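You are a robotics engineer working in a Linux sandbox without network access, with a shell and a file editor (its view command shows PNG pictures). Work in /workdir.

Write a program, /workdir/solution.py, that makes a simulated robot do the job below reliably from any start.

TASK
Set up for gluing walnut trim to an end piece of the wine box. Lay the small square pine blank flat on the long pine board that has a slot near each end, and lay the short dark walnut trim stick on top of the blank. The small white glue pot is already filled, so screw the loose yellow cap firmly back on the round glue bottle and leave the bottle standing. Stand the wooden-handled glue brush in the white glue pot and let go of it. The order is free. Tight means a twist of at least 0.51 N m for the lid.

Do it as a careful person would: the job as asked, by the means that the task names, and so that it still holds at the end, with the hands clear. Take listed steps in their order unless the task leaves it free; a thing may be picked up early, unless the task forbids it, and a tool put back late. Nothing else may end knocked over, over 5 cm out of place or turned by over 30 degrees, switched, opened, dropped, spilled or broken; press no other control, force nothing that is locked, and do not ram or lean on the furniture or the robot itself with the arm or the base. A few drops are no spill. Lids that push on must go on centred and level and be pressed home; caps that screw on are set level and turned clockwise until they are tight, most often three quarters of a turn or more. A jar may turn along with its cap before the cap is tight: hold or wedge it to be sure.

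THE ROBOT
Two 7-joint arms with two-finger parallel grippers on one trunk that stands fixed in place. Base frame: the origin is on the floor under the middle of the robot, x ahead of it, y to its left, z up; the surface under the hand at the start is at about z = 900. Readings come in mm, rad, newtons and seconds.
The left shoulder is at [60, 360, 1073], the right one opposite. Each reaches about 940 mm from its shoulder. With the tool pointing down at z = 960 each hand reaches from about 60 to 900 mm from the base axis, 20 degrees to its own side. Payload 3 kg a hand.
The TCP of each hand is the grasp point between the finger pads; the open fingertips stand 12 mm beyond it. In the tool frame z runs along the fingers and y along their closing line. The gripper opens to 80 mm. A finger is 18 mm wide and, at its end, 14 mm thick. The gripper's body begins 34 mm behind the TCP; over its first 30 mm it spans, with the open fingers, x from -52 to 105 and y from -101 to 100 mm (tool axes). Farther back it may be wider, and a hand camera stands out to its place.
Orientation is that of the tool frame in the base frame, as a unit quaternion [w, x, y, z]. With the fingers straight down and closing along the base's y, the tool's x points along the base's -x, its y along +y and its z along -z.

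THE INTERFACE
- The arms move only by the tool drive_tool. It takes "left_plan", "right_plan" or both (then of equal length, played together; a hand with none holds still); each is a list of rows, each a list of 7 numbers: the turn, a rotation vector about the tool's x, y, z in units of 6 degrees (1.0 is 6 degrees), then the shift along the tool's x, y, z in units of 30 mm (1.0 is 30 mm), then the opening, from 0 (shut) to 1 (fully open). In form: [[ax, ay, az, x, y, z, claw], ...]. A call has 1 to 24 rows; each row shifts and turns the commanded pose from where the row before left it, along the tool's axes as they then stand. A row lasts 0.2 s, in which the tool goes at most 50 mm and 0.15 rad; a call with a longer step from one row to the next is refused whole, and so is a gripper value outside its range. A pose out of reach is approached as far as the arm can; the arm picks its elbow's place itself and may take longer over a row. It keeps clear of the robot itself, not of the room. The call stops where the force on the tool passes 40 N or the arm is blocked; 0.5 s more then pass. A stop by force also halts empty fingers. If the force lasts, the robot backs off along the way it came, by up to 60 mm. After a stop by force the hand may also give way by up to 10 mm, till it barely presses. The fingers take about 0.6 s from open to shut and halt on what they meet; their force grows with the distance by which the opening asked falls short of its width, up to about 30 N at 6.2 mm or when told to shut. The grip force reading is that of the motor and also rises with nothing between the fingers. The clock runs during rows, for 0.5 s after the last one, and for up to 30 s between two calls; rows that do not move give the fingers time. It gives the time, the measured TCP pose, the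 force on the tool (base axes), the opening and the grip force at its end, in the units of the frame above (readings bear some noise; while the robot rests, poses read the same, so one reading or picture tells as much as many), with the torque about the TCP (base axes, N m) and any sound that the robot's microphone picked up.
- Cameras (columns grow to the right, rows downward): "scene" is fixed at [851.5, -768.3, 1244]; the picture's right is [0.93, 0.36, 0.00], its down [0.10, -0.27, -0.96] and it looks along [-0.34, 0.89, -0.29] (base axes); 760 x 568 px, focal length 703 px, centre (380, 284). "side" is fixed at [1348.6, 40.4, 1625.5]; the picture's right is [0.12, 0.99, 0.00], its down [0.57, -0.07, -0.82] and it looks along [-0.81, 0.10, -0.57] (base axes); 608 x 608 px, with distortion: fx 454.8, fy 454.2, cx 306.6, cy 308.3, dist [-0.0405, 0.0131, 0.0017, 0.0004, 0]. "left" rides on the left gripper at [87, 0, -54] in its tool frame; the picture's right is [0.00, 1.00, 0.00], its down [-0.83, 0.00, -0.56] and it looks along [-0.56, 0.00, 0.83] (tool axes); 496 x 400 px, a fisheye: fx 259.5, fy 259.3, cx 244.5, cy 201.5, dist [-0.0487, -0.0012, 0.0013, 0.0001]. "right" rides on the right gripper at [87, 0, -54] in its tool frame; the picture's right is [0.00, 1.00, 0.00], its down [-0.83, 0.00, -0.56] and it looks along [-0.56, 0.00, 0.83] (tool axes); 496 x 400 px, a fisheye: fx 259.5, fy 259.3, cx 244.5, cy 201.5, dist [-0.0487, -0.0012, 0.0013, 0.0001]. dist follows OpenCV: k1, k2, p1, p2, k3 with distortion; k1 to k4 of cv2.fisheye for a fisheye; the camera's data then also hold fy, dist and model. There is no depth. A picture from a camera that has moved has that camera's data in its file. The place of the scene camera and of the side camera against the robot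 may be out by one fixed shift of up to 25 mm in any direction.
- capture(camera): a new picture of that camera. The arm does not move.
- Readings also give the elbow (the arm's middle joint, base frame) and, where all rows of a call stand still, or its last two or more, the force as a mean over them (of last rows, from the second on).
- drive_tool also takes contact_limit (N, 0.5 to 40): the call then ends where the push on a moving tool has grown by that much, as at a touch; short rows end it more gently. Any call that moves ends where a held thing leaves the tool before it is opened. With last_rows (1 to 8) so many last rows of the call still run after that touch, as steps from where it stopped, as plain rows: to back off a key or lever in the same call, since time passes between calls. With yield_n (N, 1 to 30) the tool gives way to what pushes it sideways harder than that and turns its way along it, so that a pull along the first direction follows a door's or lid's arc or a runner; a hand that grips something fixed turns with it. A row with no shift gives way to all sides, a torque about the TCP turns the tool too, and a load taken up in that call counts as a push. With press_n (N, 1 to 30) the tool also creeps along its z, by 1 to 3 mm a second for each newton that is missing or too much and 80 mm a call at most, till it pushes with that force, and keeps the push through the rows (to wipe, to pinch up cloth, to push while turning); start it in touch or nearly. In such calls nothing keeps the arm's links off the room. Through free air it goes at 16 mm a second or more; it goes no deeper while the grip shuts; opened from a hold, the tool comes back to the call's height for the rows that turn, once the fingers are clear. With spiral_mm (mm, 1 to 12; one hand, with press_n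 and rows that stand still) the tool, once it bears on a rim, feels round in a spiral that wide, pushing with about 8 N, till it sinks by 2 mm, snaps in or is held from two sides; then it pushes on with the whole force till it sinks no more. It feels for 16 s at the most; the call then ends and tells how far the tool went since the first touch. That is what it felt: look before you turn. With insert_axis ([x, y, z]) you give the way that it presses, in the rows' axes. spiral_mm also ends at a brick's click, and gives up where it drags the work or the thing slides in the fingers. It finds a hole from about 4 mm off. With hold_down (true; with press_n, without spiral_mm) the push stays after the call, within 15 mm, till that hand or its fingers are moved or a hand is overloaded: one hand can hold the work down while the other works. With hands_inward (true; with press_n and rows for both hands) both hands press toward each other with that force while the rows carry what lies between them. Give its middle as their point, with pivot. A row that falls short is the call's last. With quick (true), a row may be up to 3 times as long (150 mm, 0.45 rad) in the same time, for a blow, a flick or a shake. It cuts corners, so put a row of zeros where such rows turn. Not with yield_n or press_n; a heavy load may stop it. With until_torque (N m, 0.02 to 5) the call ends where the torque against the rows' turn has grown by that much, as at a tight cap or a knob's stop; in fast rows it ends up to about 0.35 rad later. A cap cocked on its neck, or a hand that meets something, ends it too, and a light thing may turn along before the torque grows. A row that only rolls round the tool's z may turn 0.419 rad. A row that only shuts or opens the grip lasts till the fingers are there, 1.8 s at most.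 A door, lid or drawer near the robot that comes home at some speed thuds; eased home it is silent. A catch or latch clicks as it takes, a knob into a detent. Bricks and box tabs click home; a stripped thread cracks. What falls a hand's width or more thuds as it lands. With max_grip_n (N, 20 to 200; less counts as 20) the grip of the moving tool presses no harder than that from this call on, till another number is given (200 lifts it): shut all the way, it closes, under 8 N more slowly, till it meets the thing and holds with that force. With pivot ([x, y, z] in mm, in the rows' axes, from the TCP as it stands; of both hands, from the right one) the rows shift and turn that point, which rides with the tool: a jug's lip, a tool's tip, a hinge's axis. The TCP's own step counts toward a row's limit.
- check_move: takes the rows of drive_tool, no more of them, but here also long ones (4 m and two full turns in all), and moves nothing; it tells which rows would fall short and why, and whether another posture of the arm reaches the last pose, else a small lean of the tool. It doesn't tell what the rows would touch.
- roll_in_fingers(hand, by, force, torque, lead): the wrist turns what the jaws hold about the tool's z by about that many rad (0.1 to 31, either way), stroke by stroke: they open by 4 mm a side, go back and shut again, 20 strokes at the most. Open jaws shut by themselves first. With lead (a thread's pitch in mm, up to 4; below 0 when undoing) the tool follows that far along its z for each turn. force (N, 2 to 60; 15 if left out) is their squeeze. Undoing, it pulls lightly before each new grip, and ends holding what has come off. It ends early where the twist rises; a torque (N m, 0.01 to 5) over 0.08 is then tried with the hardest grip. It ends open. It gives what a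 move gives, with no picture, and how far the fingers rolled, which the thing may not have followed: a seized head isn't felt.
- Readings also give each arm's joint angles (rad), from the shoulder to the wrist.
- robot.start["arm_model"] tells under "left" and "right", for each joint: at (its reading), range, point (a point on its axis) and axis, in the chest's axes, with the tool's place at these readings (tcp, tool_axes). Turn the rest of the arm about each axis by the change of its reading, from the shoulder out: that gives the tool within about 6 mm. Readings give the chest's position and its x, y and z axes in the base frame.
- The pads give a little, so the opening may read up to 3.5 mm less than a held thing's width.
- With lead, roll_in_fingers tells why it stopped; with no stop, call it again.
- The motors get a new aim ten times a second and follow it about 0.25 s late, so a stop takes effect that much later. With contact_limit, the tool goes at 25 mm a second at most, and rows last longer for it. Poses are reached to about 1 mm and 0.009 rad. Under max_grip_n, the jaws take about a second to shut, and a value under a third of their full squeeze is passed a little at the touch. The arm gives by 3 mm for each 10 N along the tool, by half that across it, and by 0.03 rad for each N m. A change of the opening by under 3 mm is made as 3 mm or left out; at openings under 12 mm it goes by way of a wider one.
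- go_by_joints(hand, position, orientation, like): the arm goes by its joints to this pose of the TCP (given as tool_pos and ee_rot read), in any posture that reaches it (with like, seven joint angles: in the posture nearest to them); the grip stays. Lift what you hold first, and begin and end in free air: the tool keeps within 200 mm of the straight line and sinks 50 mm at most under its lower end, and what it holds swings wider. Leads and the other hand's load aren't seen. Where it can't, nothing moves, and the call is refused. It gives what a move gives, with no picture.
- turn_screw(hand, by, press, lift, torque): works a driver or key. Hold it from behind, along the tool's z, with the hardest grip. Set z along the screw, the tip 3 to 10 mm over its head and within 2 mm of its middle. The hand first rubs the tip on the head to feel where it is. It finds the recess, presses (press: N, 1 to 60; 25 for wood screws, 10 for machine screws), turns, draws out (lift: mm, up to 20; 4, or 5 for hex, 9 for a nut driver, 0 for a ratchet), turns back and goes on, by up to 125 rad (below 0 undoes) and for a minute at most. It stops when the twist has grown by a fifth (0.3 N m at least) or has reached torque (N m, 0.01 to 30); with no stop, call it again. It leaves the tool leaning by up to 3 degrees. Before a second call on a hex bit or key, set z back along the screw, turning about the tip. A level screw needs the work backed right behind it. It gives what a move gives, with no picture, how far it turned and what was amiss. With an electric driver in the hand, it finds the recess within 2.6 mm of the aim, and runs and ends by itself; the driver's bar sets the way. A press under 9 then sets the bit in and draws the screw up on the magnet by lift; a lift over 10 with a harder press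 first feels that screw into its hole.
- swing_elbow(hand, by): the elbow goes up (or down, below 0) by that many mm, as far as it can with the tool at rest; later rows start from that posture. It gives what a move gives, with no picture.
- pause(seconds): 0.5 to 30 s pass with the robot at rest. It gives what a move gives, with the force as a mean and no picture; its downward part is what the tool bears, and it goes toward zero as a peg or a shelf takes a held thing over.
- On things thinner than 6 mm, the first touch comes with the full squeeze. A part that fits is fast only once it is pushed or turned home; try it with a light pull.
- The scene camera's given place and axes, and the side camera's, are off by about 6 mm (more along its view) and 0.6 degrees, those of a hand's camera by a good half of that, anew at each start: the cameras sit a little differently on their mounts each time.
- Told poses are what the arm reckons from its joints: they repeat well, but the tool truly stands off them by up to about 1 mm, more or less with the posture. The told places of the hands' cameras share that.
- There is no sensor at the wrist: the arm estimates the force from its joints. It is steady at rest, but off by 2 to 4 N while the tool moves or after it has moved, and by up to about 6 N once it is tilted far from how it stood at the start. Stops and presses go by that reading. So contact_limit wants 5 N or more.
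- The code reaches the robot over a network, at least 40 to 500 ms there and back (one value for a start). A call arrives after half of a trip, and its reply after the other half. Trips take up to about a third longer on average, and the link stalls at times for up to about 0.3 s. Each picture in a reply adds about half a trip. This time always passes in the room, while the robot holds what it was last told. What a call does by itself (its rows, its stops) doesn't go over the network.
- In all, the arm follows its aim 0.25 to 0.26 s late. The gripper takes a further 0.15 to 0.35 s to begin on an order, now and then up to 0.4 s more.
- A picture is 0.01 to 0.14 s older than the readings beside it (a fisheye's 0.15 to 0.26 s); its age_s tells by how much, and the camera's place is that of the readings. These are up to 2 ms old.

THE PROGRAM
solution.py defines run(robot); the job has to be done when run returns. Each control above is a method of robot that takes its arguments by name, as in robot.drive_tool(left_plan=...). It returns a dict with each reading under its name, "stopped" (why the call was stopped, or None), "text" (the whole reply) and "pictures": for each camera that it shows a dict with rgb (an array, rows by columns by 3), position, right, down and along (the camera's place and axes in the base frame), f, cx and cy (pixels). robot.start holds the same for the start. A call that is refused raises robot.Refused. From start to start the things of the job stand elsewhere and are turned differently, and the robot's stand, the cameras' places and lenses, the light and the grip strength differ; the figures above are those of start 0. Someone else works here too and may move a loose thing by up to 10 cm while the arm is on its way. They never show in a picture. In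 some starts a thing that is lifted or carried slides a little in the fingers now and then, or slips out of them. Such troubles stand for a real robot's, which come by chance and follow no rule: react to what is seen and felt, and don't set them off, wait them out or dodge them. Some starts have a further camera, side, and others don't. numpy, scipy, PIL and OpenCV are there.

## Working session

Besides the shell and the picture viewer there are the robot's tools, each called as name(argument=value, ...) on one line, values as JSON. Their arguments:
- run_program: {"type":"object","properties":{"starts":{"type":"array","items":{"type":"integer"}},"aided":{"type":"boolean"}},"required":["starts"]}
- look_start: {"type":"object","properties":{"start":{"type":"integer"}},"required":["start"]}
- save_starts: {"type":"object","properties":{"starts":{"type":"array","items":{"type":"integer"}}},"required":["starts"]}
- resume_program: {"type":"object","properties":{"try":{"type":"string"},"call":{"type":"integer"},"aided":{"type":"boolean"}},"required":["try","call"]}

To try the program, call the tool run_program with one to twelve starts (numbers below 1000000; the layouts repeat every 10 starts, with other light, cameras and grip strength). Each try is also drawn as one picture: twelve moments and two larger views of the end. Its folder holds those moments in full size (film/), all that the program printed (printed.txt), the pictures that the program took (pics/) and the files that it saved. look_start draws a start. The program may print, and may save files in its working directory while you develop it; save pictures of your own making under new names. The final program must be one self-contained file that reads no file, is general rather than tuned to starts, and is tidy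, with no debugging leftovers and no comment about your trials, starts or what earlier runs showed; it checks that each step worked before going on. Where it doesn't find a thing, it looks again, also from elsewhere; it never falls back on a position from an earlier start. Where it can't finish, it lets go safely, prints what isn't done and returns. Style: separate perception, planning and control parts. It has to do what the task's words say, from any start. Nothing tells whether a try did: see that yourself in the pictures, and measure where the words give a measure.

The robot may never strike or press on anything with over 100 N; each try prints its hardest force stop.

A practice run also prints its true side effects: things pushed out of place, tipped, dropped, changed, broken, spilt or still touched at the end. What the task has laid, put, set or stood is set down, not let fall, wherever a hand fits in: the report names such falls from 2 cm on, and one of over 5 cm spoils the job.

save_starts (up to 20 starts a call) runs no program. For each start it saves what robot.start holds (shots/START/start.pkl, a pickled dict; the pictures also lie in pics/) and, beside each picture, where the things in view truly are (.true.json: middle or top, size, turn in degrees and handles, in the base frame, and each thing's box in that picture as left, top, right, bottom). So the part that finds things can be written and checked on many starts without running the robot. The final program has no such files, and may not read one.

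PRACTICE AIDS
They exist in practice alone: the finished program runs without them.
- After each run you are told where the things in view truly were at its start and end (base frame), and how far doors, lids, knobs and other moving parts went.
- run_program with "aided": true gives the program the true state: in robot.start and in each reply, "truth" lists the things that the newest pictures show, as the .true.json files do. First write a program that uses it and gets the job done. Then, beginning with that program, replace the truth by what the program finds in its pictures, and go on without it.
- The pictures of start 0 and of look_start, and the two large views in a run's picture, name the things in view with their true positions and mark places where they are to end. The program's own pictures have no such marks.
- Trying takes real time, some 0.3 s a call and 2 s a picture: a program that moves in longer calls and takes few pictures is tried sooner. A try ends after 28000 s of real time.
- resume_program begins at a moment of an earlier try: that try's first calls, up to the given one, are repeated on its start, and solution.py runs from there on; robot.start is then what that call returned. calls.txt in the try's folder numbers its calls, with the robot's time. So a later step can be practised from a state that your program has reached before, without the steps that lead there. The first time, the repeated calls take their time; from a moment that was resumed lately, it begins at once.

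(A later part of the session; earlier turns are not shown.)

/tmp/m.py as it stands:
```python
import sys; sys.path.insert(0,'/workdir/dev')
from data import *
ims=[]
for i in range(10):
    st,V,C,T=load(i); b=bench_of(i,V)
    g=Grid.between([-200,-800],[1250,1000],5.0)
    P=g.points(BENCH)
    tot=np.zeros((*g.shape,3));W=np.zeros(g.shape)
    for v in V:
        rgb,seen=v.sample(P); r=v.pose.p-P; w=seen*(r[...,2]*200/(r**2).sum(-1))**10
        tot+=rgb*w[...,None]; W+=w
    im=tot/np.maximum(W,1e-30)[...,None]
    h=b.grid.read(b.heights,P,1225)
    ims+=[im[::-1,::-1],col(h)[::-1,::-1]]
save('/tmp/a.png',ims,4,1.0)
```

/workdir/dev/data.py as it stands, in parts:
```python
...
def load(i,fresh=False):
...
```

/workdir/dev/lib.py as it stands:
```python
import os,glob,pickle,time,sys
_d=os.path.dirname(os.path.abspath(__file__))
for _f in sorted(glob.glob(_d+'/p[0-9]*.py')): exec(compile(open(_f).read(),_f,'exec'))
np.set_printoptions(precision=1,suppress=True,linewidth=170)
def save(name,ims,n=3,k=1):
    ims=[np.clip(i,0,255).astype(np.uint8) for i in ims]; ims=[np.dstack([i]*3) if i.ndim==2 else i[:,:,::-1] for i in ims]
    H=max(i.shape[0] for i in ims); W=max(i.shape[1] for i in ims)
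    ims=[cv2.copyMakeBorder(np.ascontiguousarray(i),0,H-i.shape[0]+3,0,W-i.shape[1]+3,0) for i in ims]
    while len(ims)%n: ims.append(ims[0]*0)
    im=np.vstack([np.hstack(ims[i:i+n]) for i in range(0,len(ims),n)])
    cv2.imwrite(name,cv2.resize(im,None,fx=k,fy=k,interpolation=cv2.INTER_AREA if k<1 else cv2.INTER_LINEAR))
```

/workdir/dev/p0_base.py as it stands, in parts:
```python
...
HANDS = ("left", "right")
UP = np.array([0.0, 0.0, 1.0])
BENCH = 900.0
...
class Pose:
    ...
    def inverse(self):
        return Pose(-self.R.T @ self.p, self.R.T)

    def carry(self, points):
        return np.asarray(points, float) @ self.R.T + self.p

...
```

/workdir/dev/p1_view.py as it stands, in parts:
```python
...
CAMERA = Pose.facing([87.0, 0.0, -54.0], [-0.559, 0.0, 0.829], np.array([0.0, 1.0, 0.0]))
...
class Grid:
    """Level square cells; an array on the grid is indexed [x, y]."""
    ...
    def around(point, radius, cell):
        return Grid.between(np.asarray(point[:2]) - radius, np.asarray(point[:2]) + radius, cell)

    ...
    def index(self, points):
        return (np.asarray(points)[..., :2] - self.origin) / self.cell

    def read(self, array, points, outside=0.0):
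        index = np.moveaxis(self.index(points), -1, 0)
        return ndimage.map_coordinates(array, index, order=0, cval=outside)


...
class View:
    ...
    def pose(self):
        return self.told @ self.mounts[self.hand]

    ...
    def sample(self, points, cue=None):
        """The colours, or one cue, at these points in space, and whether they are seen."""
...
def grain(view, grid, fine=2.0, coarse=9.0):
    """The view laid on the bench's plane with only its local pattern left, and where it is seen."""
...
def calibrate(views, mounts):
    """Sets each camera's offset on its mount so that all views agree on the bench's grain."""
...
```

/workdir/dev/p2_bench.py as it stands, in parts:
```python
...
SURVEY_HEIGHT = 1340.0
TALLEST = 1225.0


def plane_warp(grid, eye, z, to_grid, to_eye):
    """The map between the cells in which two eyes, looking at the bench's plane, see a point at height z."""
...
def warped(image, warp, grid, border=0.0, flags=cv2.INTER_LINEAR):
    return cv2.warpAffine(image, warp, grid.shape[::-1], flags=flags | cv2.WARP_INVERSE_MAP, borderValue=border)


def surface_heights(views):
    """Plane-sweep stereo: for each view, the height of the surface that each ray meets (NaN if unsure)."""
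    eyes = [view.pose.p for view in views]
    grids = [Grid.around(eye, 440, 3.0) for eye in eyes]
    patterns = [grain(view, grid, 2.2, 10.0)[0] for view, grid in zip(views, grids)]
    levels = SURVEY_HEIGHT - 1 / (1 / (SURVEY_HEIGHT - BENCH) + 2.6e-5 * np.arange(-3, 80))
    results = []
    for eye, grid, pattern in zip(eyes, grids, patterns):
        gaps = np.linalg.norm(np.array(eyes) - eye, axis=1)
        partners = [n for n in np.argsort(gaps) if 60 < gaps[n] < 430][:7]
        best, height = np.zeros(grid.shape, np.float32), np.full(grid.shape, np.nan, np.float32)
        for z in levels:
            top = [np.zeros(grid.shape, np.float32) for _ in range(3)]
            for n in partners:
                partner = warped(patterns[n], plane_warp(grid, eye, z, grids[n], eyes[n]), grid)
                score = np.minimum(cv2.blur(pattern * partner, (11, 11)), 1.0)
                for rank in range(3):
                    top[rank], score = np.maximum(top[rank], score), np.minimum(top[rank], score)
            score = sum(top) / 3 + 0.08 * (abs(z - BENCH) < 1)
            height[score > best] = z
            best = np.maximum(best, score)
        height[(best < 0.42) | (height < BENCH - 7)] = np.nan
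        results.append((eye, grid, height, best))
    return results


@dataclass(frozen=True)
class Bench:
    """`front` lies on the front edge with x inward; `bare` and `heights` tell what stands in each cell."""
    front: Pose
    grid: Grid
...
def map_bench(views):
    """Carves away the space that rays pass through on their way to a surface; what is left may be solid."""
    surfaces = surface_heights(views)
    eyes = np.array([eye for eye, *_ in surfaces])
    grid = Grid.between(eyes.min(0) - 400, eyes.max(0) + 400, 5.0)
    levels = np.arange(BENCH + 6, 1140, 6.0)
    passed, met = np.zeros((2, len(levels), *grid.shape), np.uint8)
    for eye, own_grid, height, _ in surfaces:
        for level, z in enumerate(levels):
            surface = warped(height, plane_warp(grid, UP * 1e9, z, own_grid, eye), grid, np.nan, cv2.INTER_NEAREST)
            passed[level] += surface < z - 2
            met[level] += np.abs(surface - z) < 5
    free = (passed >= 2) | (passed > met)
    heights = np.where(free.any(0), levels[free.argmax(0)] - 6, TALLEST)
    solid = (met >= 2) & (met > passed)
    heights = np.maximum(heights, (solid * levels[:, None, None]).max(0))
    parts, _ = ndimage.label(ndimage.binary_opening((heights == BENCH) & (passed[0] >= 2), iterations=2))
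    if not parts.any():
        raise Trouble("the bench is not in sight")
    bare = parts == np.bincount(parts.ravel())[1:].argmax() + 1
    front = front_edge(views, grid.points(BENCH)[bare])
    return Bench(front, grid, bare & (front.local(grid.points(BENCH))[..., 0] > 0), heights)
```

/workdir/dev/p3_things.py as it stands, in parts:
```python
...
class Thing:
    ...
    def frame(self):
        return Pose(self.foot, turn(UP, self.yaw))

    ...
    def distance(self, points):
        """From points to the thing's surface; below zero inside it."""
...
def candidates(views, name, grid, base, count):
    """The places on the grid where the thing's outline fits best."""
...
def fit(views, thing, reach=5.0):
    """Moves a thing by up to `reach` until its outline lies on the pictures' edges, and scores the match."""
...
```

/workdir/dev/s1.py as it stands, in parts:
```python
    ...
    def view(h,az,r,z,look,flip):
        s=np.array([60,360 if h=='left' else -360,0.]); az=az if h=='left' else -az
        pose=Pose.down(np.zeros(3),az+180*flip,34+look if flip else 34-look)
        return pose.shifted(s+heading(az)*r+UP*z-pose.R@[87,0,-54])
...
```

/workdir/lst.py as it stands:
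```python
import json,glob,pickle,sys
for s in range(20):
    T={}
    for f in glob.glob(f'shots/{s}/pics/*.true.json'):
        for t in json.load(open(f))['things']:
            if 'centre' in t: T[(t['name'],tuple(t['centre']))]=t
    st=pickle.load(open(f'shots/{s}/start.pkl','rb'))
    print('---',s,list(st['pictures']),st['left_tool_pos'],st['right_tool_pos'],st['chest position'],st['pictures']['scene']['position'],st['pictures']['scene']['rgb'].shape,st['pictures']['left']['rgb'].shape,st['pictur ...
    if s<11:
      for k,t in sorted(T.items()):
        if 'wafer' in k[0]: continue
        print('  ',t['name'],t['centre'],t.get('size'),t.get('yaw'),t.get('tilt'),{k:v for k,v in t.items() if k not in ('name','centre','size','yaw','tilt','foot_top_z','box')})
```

View /tmp/a.png

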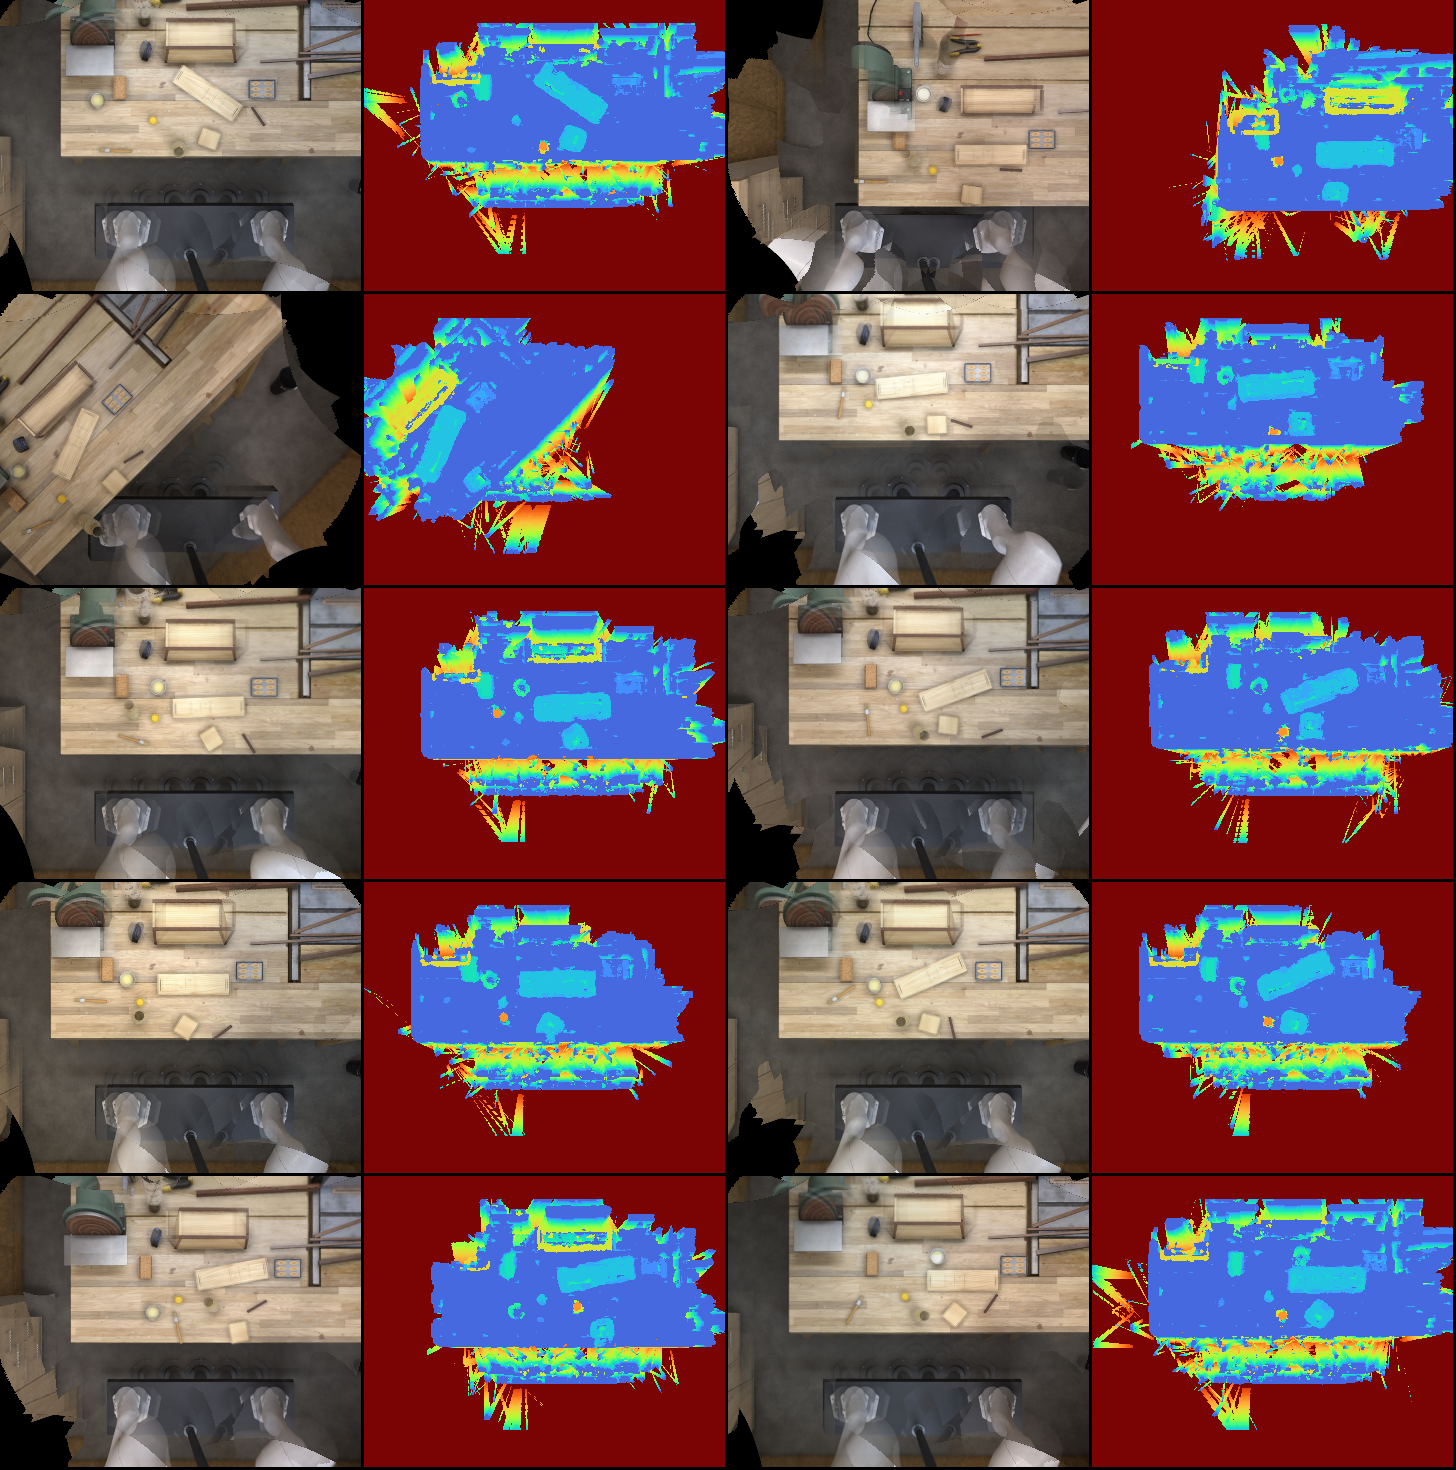

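```bash
cd /workdir; python3 lst.py | sed -n 1,45p | cut -c1-160
```

```text
--- 0 ['scene', 'right', 'left', 'side'] [560.6, 372.5, 1212.0] [567.9, -162.3, 1220.7] [-0.0, -0.0, 1073.2] [ 851.5 -768.3 1244. ] (568, 760, 3) (400, 496, 3) 
   black stand [3120.0, -1841.0, 457.0] [311.0, 460.0, 913.0] -90.0 0 {}
   glue brush [499.0, 424.0, 905.0] [160.0, 19.0, 11.0] 88.0 0 {}
   glue pot [748.0, 516.0, 920.0] [72.0, 70.0, 40.0] 82.0 0 {}
   lid [650.0, 238.0, 910.0] [40.0, 40.0, 20.0] -90.0 0 {}
   round glue bottle [518.0, 108.0, 984.0] [58.0, 58.0, 168.0] -6.0 0 {}
   sanding block [810.0, 403.0, 915.0] [110.0, 62.0, 30.0] 0.0 0 {}
   shallow steel tray [805.0, -307.0, 907.0] [135.0, 95.0, 14.0] -90.0 0 {}
   short walnut trim [670.0, -288.0, 905.0] [110.0, 12.0, 10.0] 34.0 0 {}
   slotted pine board [781.0, -35.0, 909.0] [360.0, 100.0, 18.0] 57.0 0 {}
   square pine blank [559.0, -42.0, 909.0] [90.0, 100.0, 18.0] -20.0 0 {}
--- 1 ['scene', 'right', 'left', 'side'] [551.7, 182.1, 1239.4] [553.4, -376.6, 1304.8] [-0.0, -0.1, 1073.0] [ 446.4 -880.6 1431.4] (568, 760, 3) (400, 496, 3) 
   black stand [2870.0, -2191.0, 457.0] [311.0, 460.0, 913.0] -90.0 0 {}
   glue brush [346.0, 291.0, 905.0] [160.0, 19.0, 11.0] 89.0 0 {}
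   glue pot [778.0, 21.0, 920.0] [72.0, 70.0, 40.0] -145.0 0 {}
   lid [400.0, -22.0, 910.0] [40.0, 40.0, 20.0] -90.0 0 {}
   pine wine box [745.0, -350.0, 956.0] [360.0, 116.0, 113.0] -90.0 0 {}
   round glue bottle [449.0, 71.0, 984.0] [58.0, 58.0, 168.0] -163.0 0 {}
   sander switch [775.0, 107.0, 988.0] None None None {'handles': [[775.0, 109.0, 992.0]], 'moves': 'turns', 'axis': [1.0, 0.0, 0.0], 'pivot': [775.0, 100.0, 97
   sanding block [560.0, 143.0, 915.0] [110.0, 62.0, 30.0] 0.0 0 {}
   sanding disc [703.0, 190.0, 1025.0] None None None {'moves': 'turns', 'axis': [-1.0, 0.0, 0.0], 'pivot': [704.0, 190.0, 1025.0], 'now': 0.0, 'shut_open': [0.
   short walnut trim [403.0, -412.0, 905.0] [110.0, 12.0, 10.0] 87.0 0 {}
   sliding box lid [745.0, -363.0, 1000.0] None None None {'handles': [[745.0, -526.0, 1011.0]], 'moves': 'slides', 'axis': [0.0, -1.0, 0.0], 'now': 0.0, 'shut_
   slotted pine board [480.0, -312.0, 909.0] [360.0, 100.0, 18.0] -90.0 0 {}
   square pine blank [281.0, -214.0, 909.0] [90.0, 100.0, 18.0] -7.0 0 {}
--- 2 ['scene', 'right', 'left', 'side'] [368.8, 411.9, 1280.2] [479.9, 70.0, 1277.5] [0.0, 0.1, 1073.1] [1192.5  623.8 1394.7] (568, 760, 3) (400, 496, 3) 259.
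   glue brush [86.0, 817.0, 905.0] [160.0, 19.0, 11.0] 113.0 0 {}
   round glue bottle [124.0, 584.0, 984.0] [58.0, 58.0, 168.0] -134.0 0 {}
   short walnut trim [437.0, 334.0, 905.0] [110.0, 12.0, 10.0] -59.0 0 {}
   slotted pine board [501.0, 622.0, 909.0] [360.0, 100.0, 18.0] 155.0 0 {}
   square pine blank [314.0, 429.0, 909.0] [90.0, 100.0, 18.0] 45.0 0 {}
--- 3 ['scene', 'right', 'left', 'side'] [510.1, 342.8, 1205.5] [523.6, -72.0, 1288.8] [-0.2, 0.0, 1072.9] [  594.8 -1031.3  1346.7] (568, 760, 3) (400, 496, 3)
   glue brush [707.0, 435.0, 905.0] [160.0, 19.0, 11.0] -10.0 0 {}
   glue pot [836.0, 331.0, 920.0] [72.0, 70.0, 40.0] 149.0 0 {}
   lid [700.0, 300.0, 910.0] [40.0, 40.0, 20.0] -90.0 0 {}
   round glue bottle [566.0, 95.0, 984.0] [58.0, 58.0, 168.0] -54.0 0 {}
   short walnut trim [604.0, -165.0, 905.0] [110.0, 12.0, 10.0] 72.0 0 {}
   square pine blank [600.0, -40.0, 909.0] [90.0, 100.0, 18.0] 2.0 0 {}
--- 4 ['scene', 'right', 'left', 'side'] [545.5, 395.8, 1203.0] [551.1, -105.2, 1240.6] [0.1, 0.0, 1072.9] [  34.5 -634.9 1321.6] (568, 760, 3) (400, 496, 3) 25
   glue brush [492.0, 334.0, 905.0] [160.0, 19.0, 11.0] -107.0 0 {}
   glue pot [753.0, 210.0, 920.0] [72.0, 70.0, 40.0] -163.0 0 {}
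   lid [600.0, 226.0, 910.0] [40.0, 40.0, 20.0] -90.0 0 {}
   round glue bottle [626.0, 336.0, 984.0] [58.0, 58.0, 168.0] 39.0 0 {}
   sanding block [760.0, 391.0, 915.0] [110.0, 62.0, 30.0] 0.0 0 {}
   sanding disc [903.0, 540.0, 1025.0] None None None {'moves': 'turns', 'axis': [-1.0, 0.0, 0.0], 'pivot': [904.0, 540.0, 1025.0], 'now': 0.0, 'shut_open': [0.
```

```bash
cd /workdir/dev; python3 - <<'E'
s=open('p2_bench.py').read()
a=s.index('def surface_heights'); b=s.index('@dataclass(frozen=True)\nclass Bench')
s=s[:a]+'''def surface_heights(views):
    """Plane-sweep stereo: for each view, the greatest height at which each ray may meet a surface (NaN if unsure),
    and whether that height is the only one that fits."""
    eyes = [view.pose.p for view in views]
    grids = [Grid.around(eye, 440, 3.0) for eye in eyes]
    patterns = [grain(view, grid, 2.2, 10.0)[0] for view, grid in zip(views, grids)]
    levels = SURVEY_HEIGHT - 1 / (1 / (SURVEY_HEIGHT - BENCH) + 2.6e-5 * np.arange(-3, 80))
    results = []
    for eye, grid, pattern in zip(eyes, grids, patterns):
        gaps = np.linalg.norm(np.array(eyes) - eye, axis=1)
        partners = [n for n in np.argsort(gaps) if 60 < gaps[n] < 430][:7]
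        scores = np.zeros((len(levels), *grid.shape), np.float32)
        for level, z in enumerate(levels):
            top = [np.zeros(grid.shape, np.float32) for _ in range(3)]
            for n in partners:
                partner = warped(patterns[n], plane_warp(grid, eye, z, grids[n], eyes[n]), grid)
                score = np.minimum(cv2.blur(pattern * partner, (11, 11)), 1.0)
                for rank in range(3):
                    top[rank], score = np.maximum(top[rank], score), np.minimum(top[rank], score)
            scores[level] = sum(top) / 3 + 0.08 * (abs(z - BENCH) < 1)
        best, likeliest = scores.max(0), levels[scores.argmax(0)]
        highest = levels[::-1][(scores[::-1] > RATIO * best).argmax(0)]
        sure = highest < likeliest + 10
        height = np.where(sure, likeliest, highest).astype(np.float32)
        height[(best < 0.42) | (height < BENCH - 7)] = np.nan
        results.append((eye, grid, height, np.where(sure, height, np.nan).astype(np.float32)))
    return results


'''+s[b:]
s=s.replace('''    for eye, own_grid, height, _ in surfaces:
        for level, z in enumerate(levels):
            surface = warped(height, plane_warp(grid, UP * 1e9, z, own_grid, eye), grid, np.nan, cv2.INTER_NEAREST)
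            passed[level] += surface < z - 2
            met[level] += np.abs(surface - z) < 5
    free = (passed >= 2) | (passed > met)
''','''    for eye, own_grid, *maps in surfaces:
        for level, z in enumerate(levels):
            warp = plane_warp(grid, UP * 1e9, z, own_grid, eye)
            highest, sure = (warped(heights, warp, grid, np.nan, cv2.INTER_NEAREST) for heights in maps)
            passed[level] += highest < z - 2
            met[level] += np.abs(sure - z) < 5
    free = passed >= 2
''').replace('TALLEST = 1225.0','TALLEST = 1225.0\nRATIO = 0.75')
open('p2_bench.py','w').write(s)
E
sed -i 's/b=bench_of(i,V)/b=bench_of(i,V,len(sys.argv)>1)/' /tmp/m.py; time python3 /tmp/m.py 1
```

```text
real	1m0.621s
user	1m0.516s
sys	0m0.623s
```

View /tmp/a.png

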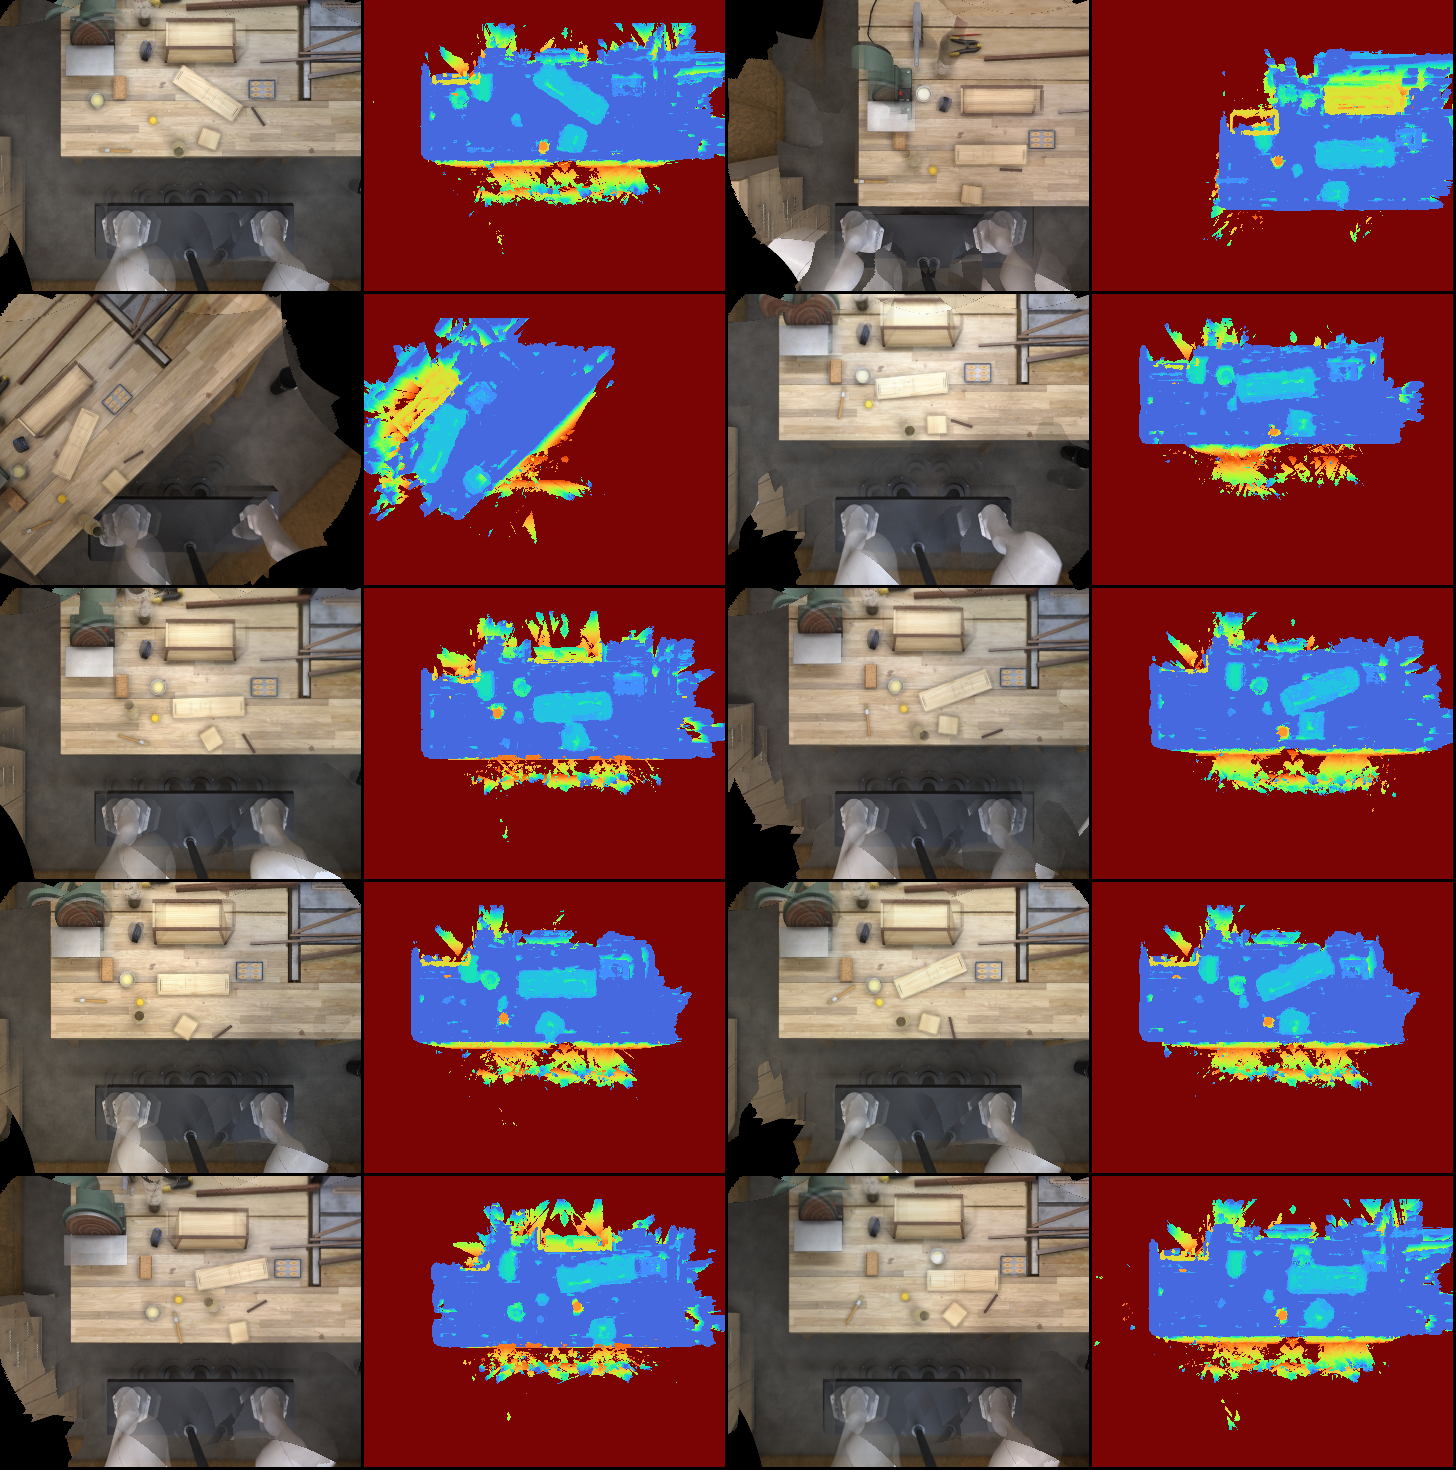

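```bash
cd /workdir/dev; sed -i '/^RATIO = /d; s/RATIO \* best/0.75 * best/' p2_bench.py
cat > /tmp/b.py <<'E'
import sys; sys.path.insert(0,'/workdir/dev')
from data import *
ims=[]
for i in range(10):
    st,V,C,T=load(i); t=T['blank']
    vs=[v for v in C if np.linalg.norm(((v.told@CAMERA.inverse()).p-t.foot)[:2])<12]
    for v in vs[:2]:
        u=np.arange(-90,90,0.8); P=t.frame.carry(np.dstack([*np.meshgrid(u,u,indexing='ij'),np.full((len(u),len(u)),18.)]))
        im=v.sample(P)[0]; f=fit([v],t)
        im=(im-im.mean())*2+150
        cv2.putText(im,f'{i} {f.score:.2f}',(2,14),0,0.5,(0,0,255)); ims.append(im)
save('/tmp/a.png',ims,6)
E
python3 /tmp/b.py
```

```text
(no output)
```

View /tmp/a.png

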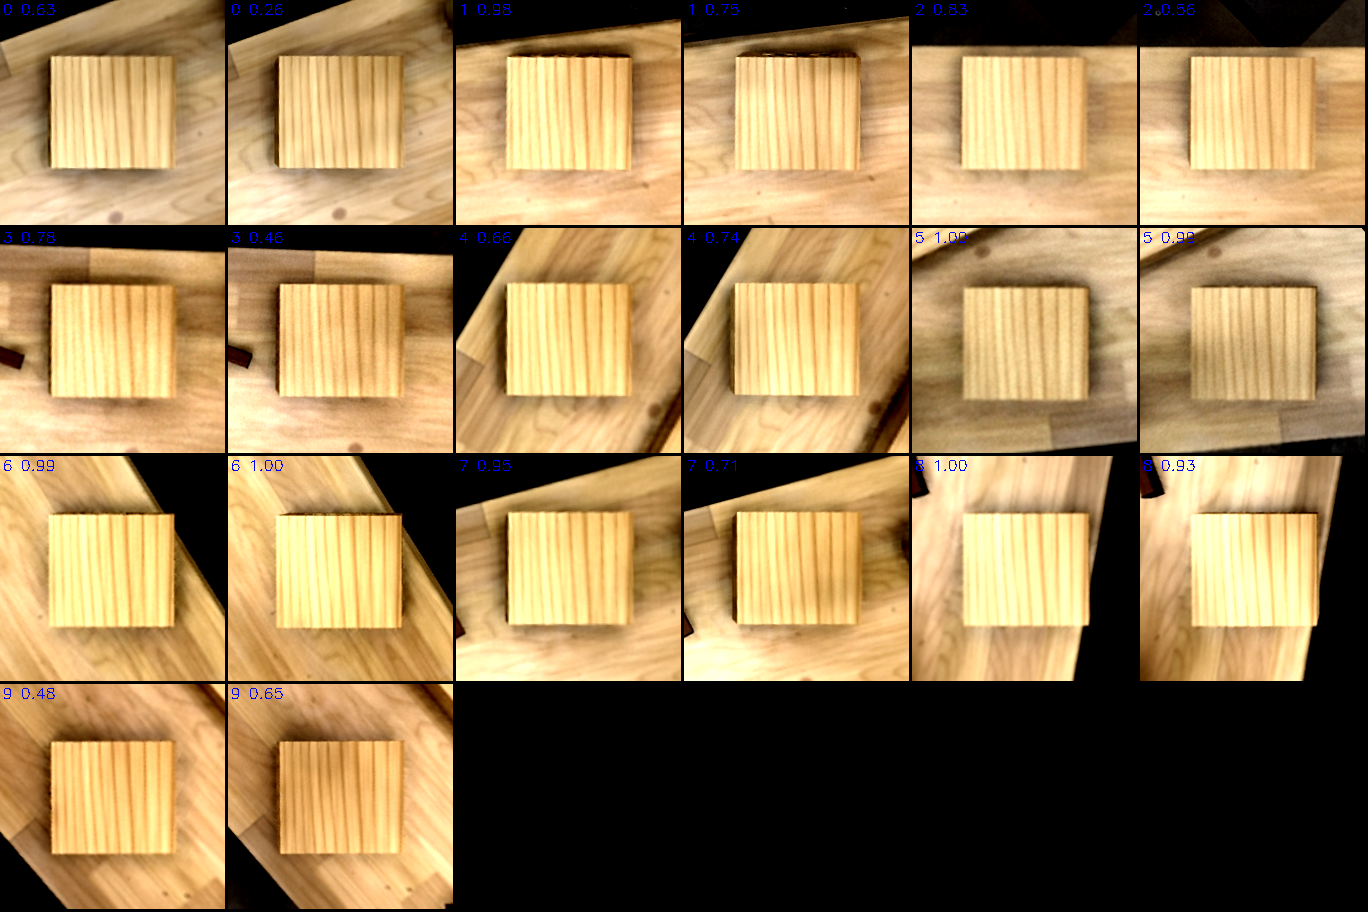

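```bash
cd /workdir/dev; cat > /tmp/c.py <<'E'
import sys; sys.path.insert(0,'/workdir/dev')
from data import *
def errs(C,T):
    out={h:[] for h in HANDS}
    for k,t in T.items():
        if k not in('cap','bottle','trim','pot'): continue
        for v in C:
            tool=v.told@CAMERA.inverse()
            if np.linalg.norm((tool.p-t.foot)[:2])<12:
                f=fit([v],t); out[v.hand].append((tool.R.T@(f.foot-t.foot))[:2])
    return ' '.join(f"{h[0]} n{len(e)} mean {np.mean(e,0)} max {np.linalg.norm(e,axis=1).max():.1f}" for h,e in out.items() if e)
def show(M): return ' '.join(f"{m.p} {np.degrees(Rotation.from_matrix(m.R).as_rotvec())}" for m in M.values())
for i in range(10):
    st,V,C,T=load(i); M=V[0].mounts
    print(i,'survey',errs(C,T),'|',show(M))
    t=time.time(); calibrate(V+C[1::2],M); print(i,'   all',errs(C,T),'|',show(M),round(time.time()-t))
E
python3 /tmp/c.py
```

```text
0 survey l n6 mean [0.2 0.7] max 1.5 r n2 mean [-0.2  0.6] max 0.9 | [-0.2 -3.8  0.5] [0.1 0.2 0.3] [ 3.5 -0.7  0.9] [-0.3  0.3  0.2]
0    all l n6 mean [0.1 0.5] max 1.3 r n2 mean [0.3 0.2] max 0.6 | [-0.6 -3.7  0.6] [0.1 0.2 0.3] [ 2.8 -1.4  0.8] [-0.4  0.3  0.2] 4
1 survey l n2 mean [-0.7  0.2] max 0.9 r n6 mean [0.3 0.1] max 1.3 | [2.8 1.8 2.1] [ 0.2 -0.3  0.1] [-2.2  1.4 -1.2] [-0.   0.  -0.1]
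1    all l n2 mean [ 0.1 -0.4] max 0.5 r n6 mean [ 0.5 -0.1] max 1.3 | [1.9 0.2 2.2] [ 0.  -0.2  0.1] [-2.6  1.1 -1.2] [-0.   0.1 -0.1] 4
2 survey l n4 mean [0.8 0.9] max 1.6 | [-1.5  1.   4.5] [ 0.  -0.1  0.2] [1.1 0.6 5.1] [-0.2  0.2 -0.4]
2    all l n4 mean [0.8 0.8] max 1.7 | [-1.7  1.   4.5] [ 0.  -0.1  0.2] [1.3 0.6 5.2] [-0.2  0.2 -0.4] 2
3 survey l n4 mean [0.5 0.9] max 1.7 r n4 mean [-2.4  0.2] max 2.9 | [5.  2.4 2.9] [-0.1 -0.2 -0.3] [2.  4.5 2.5] [0.2 0.2 0. ]
3    all l n4 mean [-0.   0.4] max 1.4 r n4 mean [-0.7 -0.4] max 0.9 | [4.2 3.2 3.2] [-0.  -0.1 -0.3] [1.1 2.1 2. ] [-0.   0.3 -0. ] 3
4 survey l n8 mean [0.1 0.9] max 2.5 | [ 0.5 -1.   1.5] [ 0.1 -0.2 -0. ] [-0.5 -0.4 -2.2] [-0.1  0.2  0.1]
4    all l n8 mean [-0.1  0.4] max 2.3 | [-0.3 -0.8  1.7] [ 0.1 -0.1 -0.1] [-0.4 -0.5 -2.3] [-0.1  0.2  0.1] 4
5 survey l n6 mean [-1.6  0.3] max 2.5 r n2 mean [-0.3 -0.4] max 0.8 | [4.9 3.5 3.8] [ 0.3 -0.4  0.3] [  3.2   2.9 -13.3] [ 0.1 -0.1 -0.1]
5    all l n6 mean [-0.7 -0.2] max 1.8 r n2 mean [ 0.2 -1. ] max 1.1 | [4.  2.4 3.1] [ 0.2 -0.3  0.3] [  2.3   2.3 -13.6] [ 0.1  0.  -0.1] 5
6 survey l n6 mean [-0.5  1. ] max 2.8 r n2 mean [-0.   0.9] max 1.3 | [-0.8  0.8 -1.5] [-0.1  0.1 -0. ] [3.8 0.8 1.1] [-0.2 -0.2  0.1]
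6    all l n6 mean [0.3 0.6] max 2.0 r n2 mean [-0.2  0.1] max 0.6 | [-1.5 -0.3 -1.7] [-0.2  0.2 -0. ] [2.3 1.3 0.7] [-0.1 -0.   0.2] 4
7 survey l n6 mean [0.4 1.3] max 2.0 r n2 mean [-1.9  0.1] max 2.0 | [2.9 0.8 2.9] [-0.2  0.1  0. ] [ 3.6 -2.   0.2] [-0.1  0.   0.2]
7    all l n6 mean [0.3 0.8] max 1.6 r n2 mean [-0.9 -0.3] max 1.0 | [2. 1. 3.] [-0.2  0.2  0. ] [ 2.9 -3.3 -0.3] [-0.3  0.1  0.2] 4
8 survey l n4 mean [-0.4  0.7] max 0.9 r n4 mean [-1.   1.2] max 1.8 | [ 1.2 -0.5 -2.4] [ 0.1 -0.1  0.1] [ -1.   -1.1 -10.8] [-0.2 -0.  -0.2]
8    all l n4 mean [-0.1  0. ] max 0.4 r n4 mean [-0.4  0.4] max 0.8 | [ 0.3 -0.9 -2.3] [0.1 0.  0.1] [ -2.5  -2.  -11.1] [-0.3  0.2 -0.2] 4
9 survey l n2 mean [-1.8  2.3] max 2.9 r n4 mean [-1.   0.3] max 1.3 | [-0.8  0.8  3. ] [ 0.5 -0.1  0. ] [ 1.8 -1.6  1.3] [-0.2 -0.2  0. ]
9    all l n2 mean [-1.5  1.7] max 2.4 r n4 mean [-0.4 -0. ] max 0.8 | [-1.7  0.4  3. ] [ 0.4 -0.   0. ] [ 1.4 -2.4  1.4] [-0.3 -0.1  0.1] 5
```

```bash
cd /workdir/dev; cat > /tmp/b2.py <<'E'
import sys; sys.path.insert(0,'/workdir/dev')
from data import *
import lib
D=[]
for i in range(10):
    st,V,C,T=load(i); D.append((V,C,T))
def setcue(v,k):
    r,g,b=np.moveaxis(np.log(cv2.GaussianBlur(v.rgb,None,0.6)+6),-1,0)
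    v.cues[0]=(r+g)/2+k*((r+g)/2-b)
for k in (0,1,2):
  for name in ('blank','board'):
    tr=[];fa=[]
    for V,C,T in D:
        t=T[name]
        for v in C:
            if np.linalg.norm(((v.told@CAMERA.inverse()).p-t.foot)[:2])<12:
                setcue(v,k); tr.append(fit([v],t).score)
                if name=='blank':
                    f=[fit([v],x) for x in candidates([v],name,Grid.around(t.foot,130,2.5),BENCH,5)]
                    fa.append(max([x.score for x in f if np.linalg.norm(x.foot-t.foot)>8 and T['board'].distance(x.foot)>35]+[0]))
    print(k,name,np.round(np.sort(tr)[:8]*100),np.round(np.sort(fa)[-5:]*100))
E
python3 /tmp/b2.py
```

```text
0 blank [26. 46. 48. 56. 63. 65. 66. 71.] [52. 54. 57. 57. 61.]
0 board [93. 95. 95. 97. 97. 98. 98. 98.] []
1 blank [70. 86. 90. 91. 96. 96. 96. 99.] [49. 53. 53. 61. 66.]
1 board [79. 84. 93. 94. 94. 97. 97. 98.] []
2 blank [100. 100. 100. 100. 100. 100. 100. 100.] [39. 41. 44. 46. 64.]
2 board [41. 46. 74. 76. 77. 85. 88. 90.] []
```

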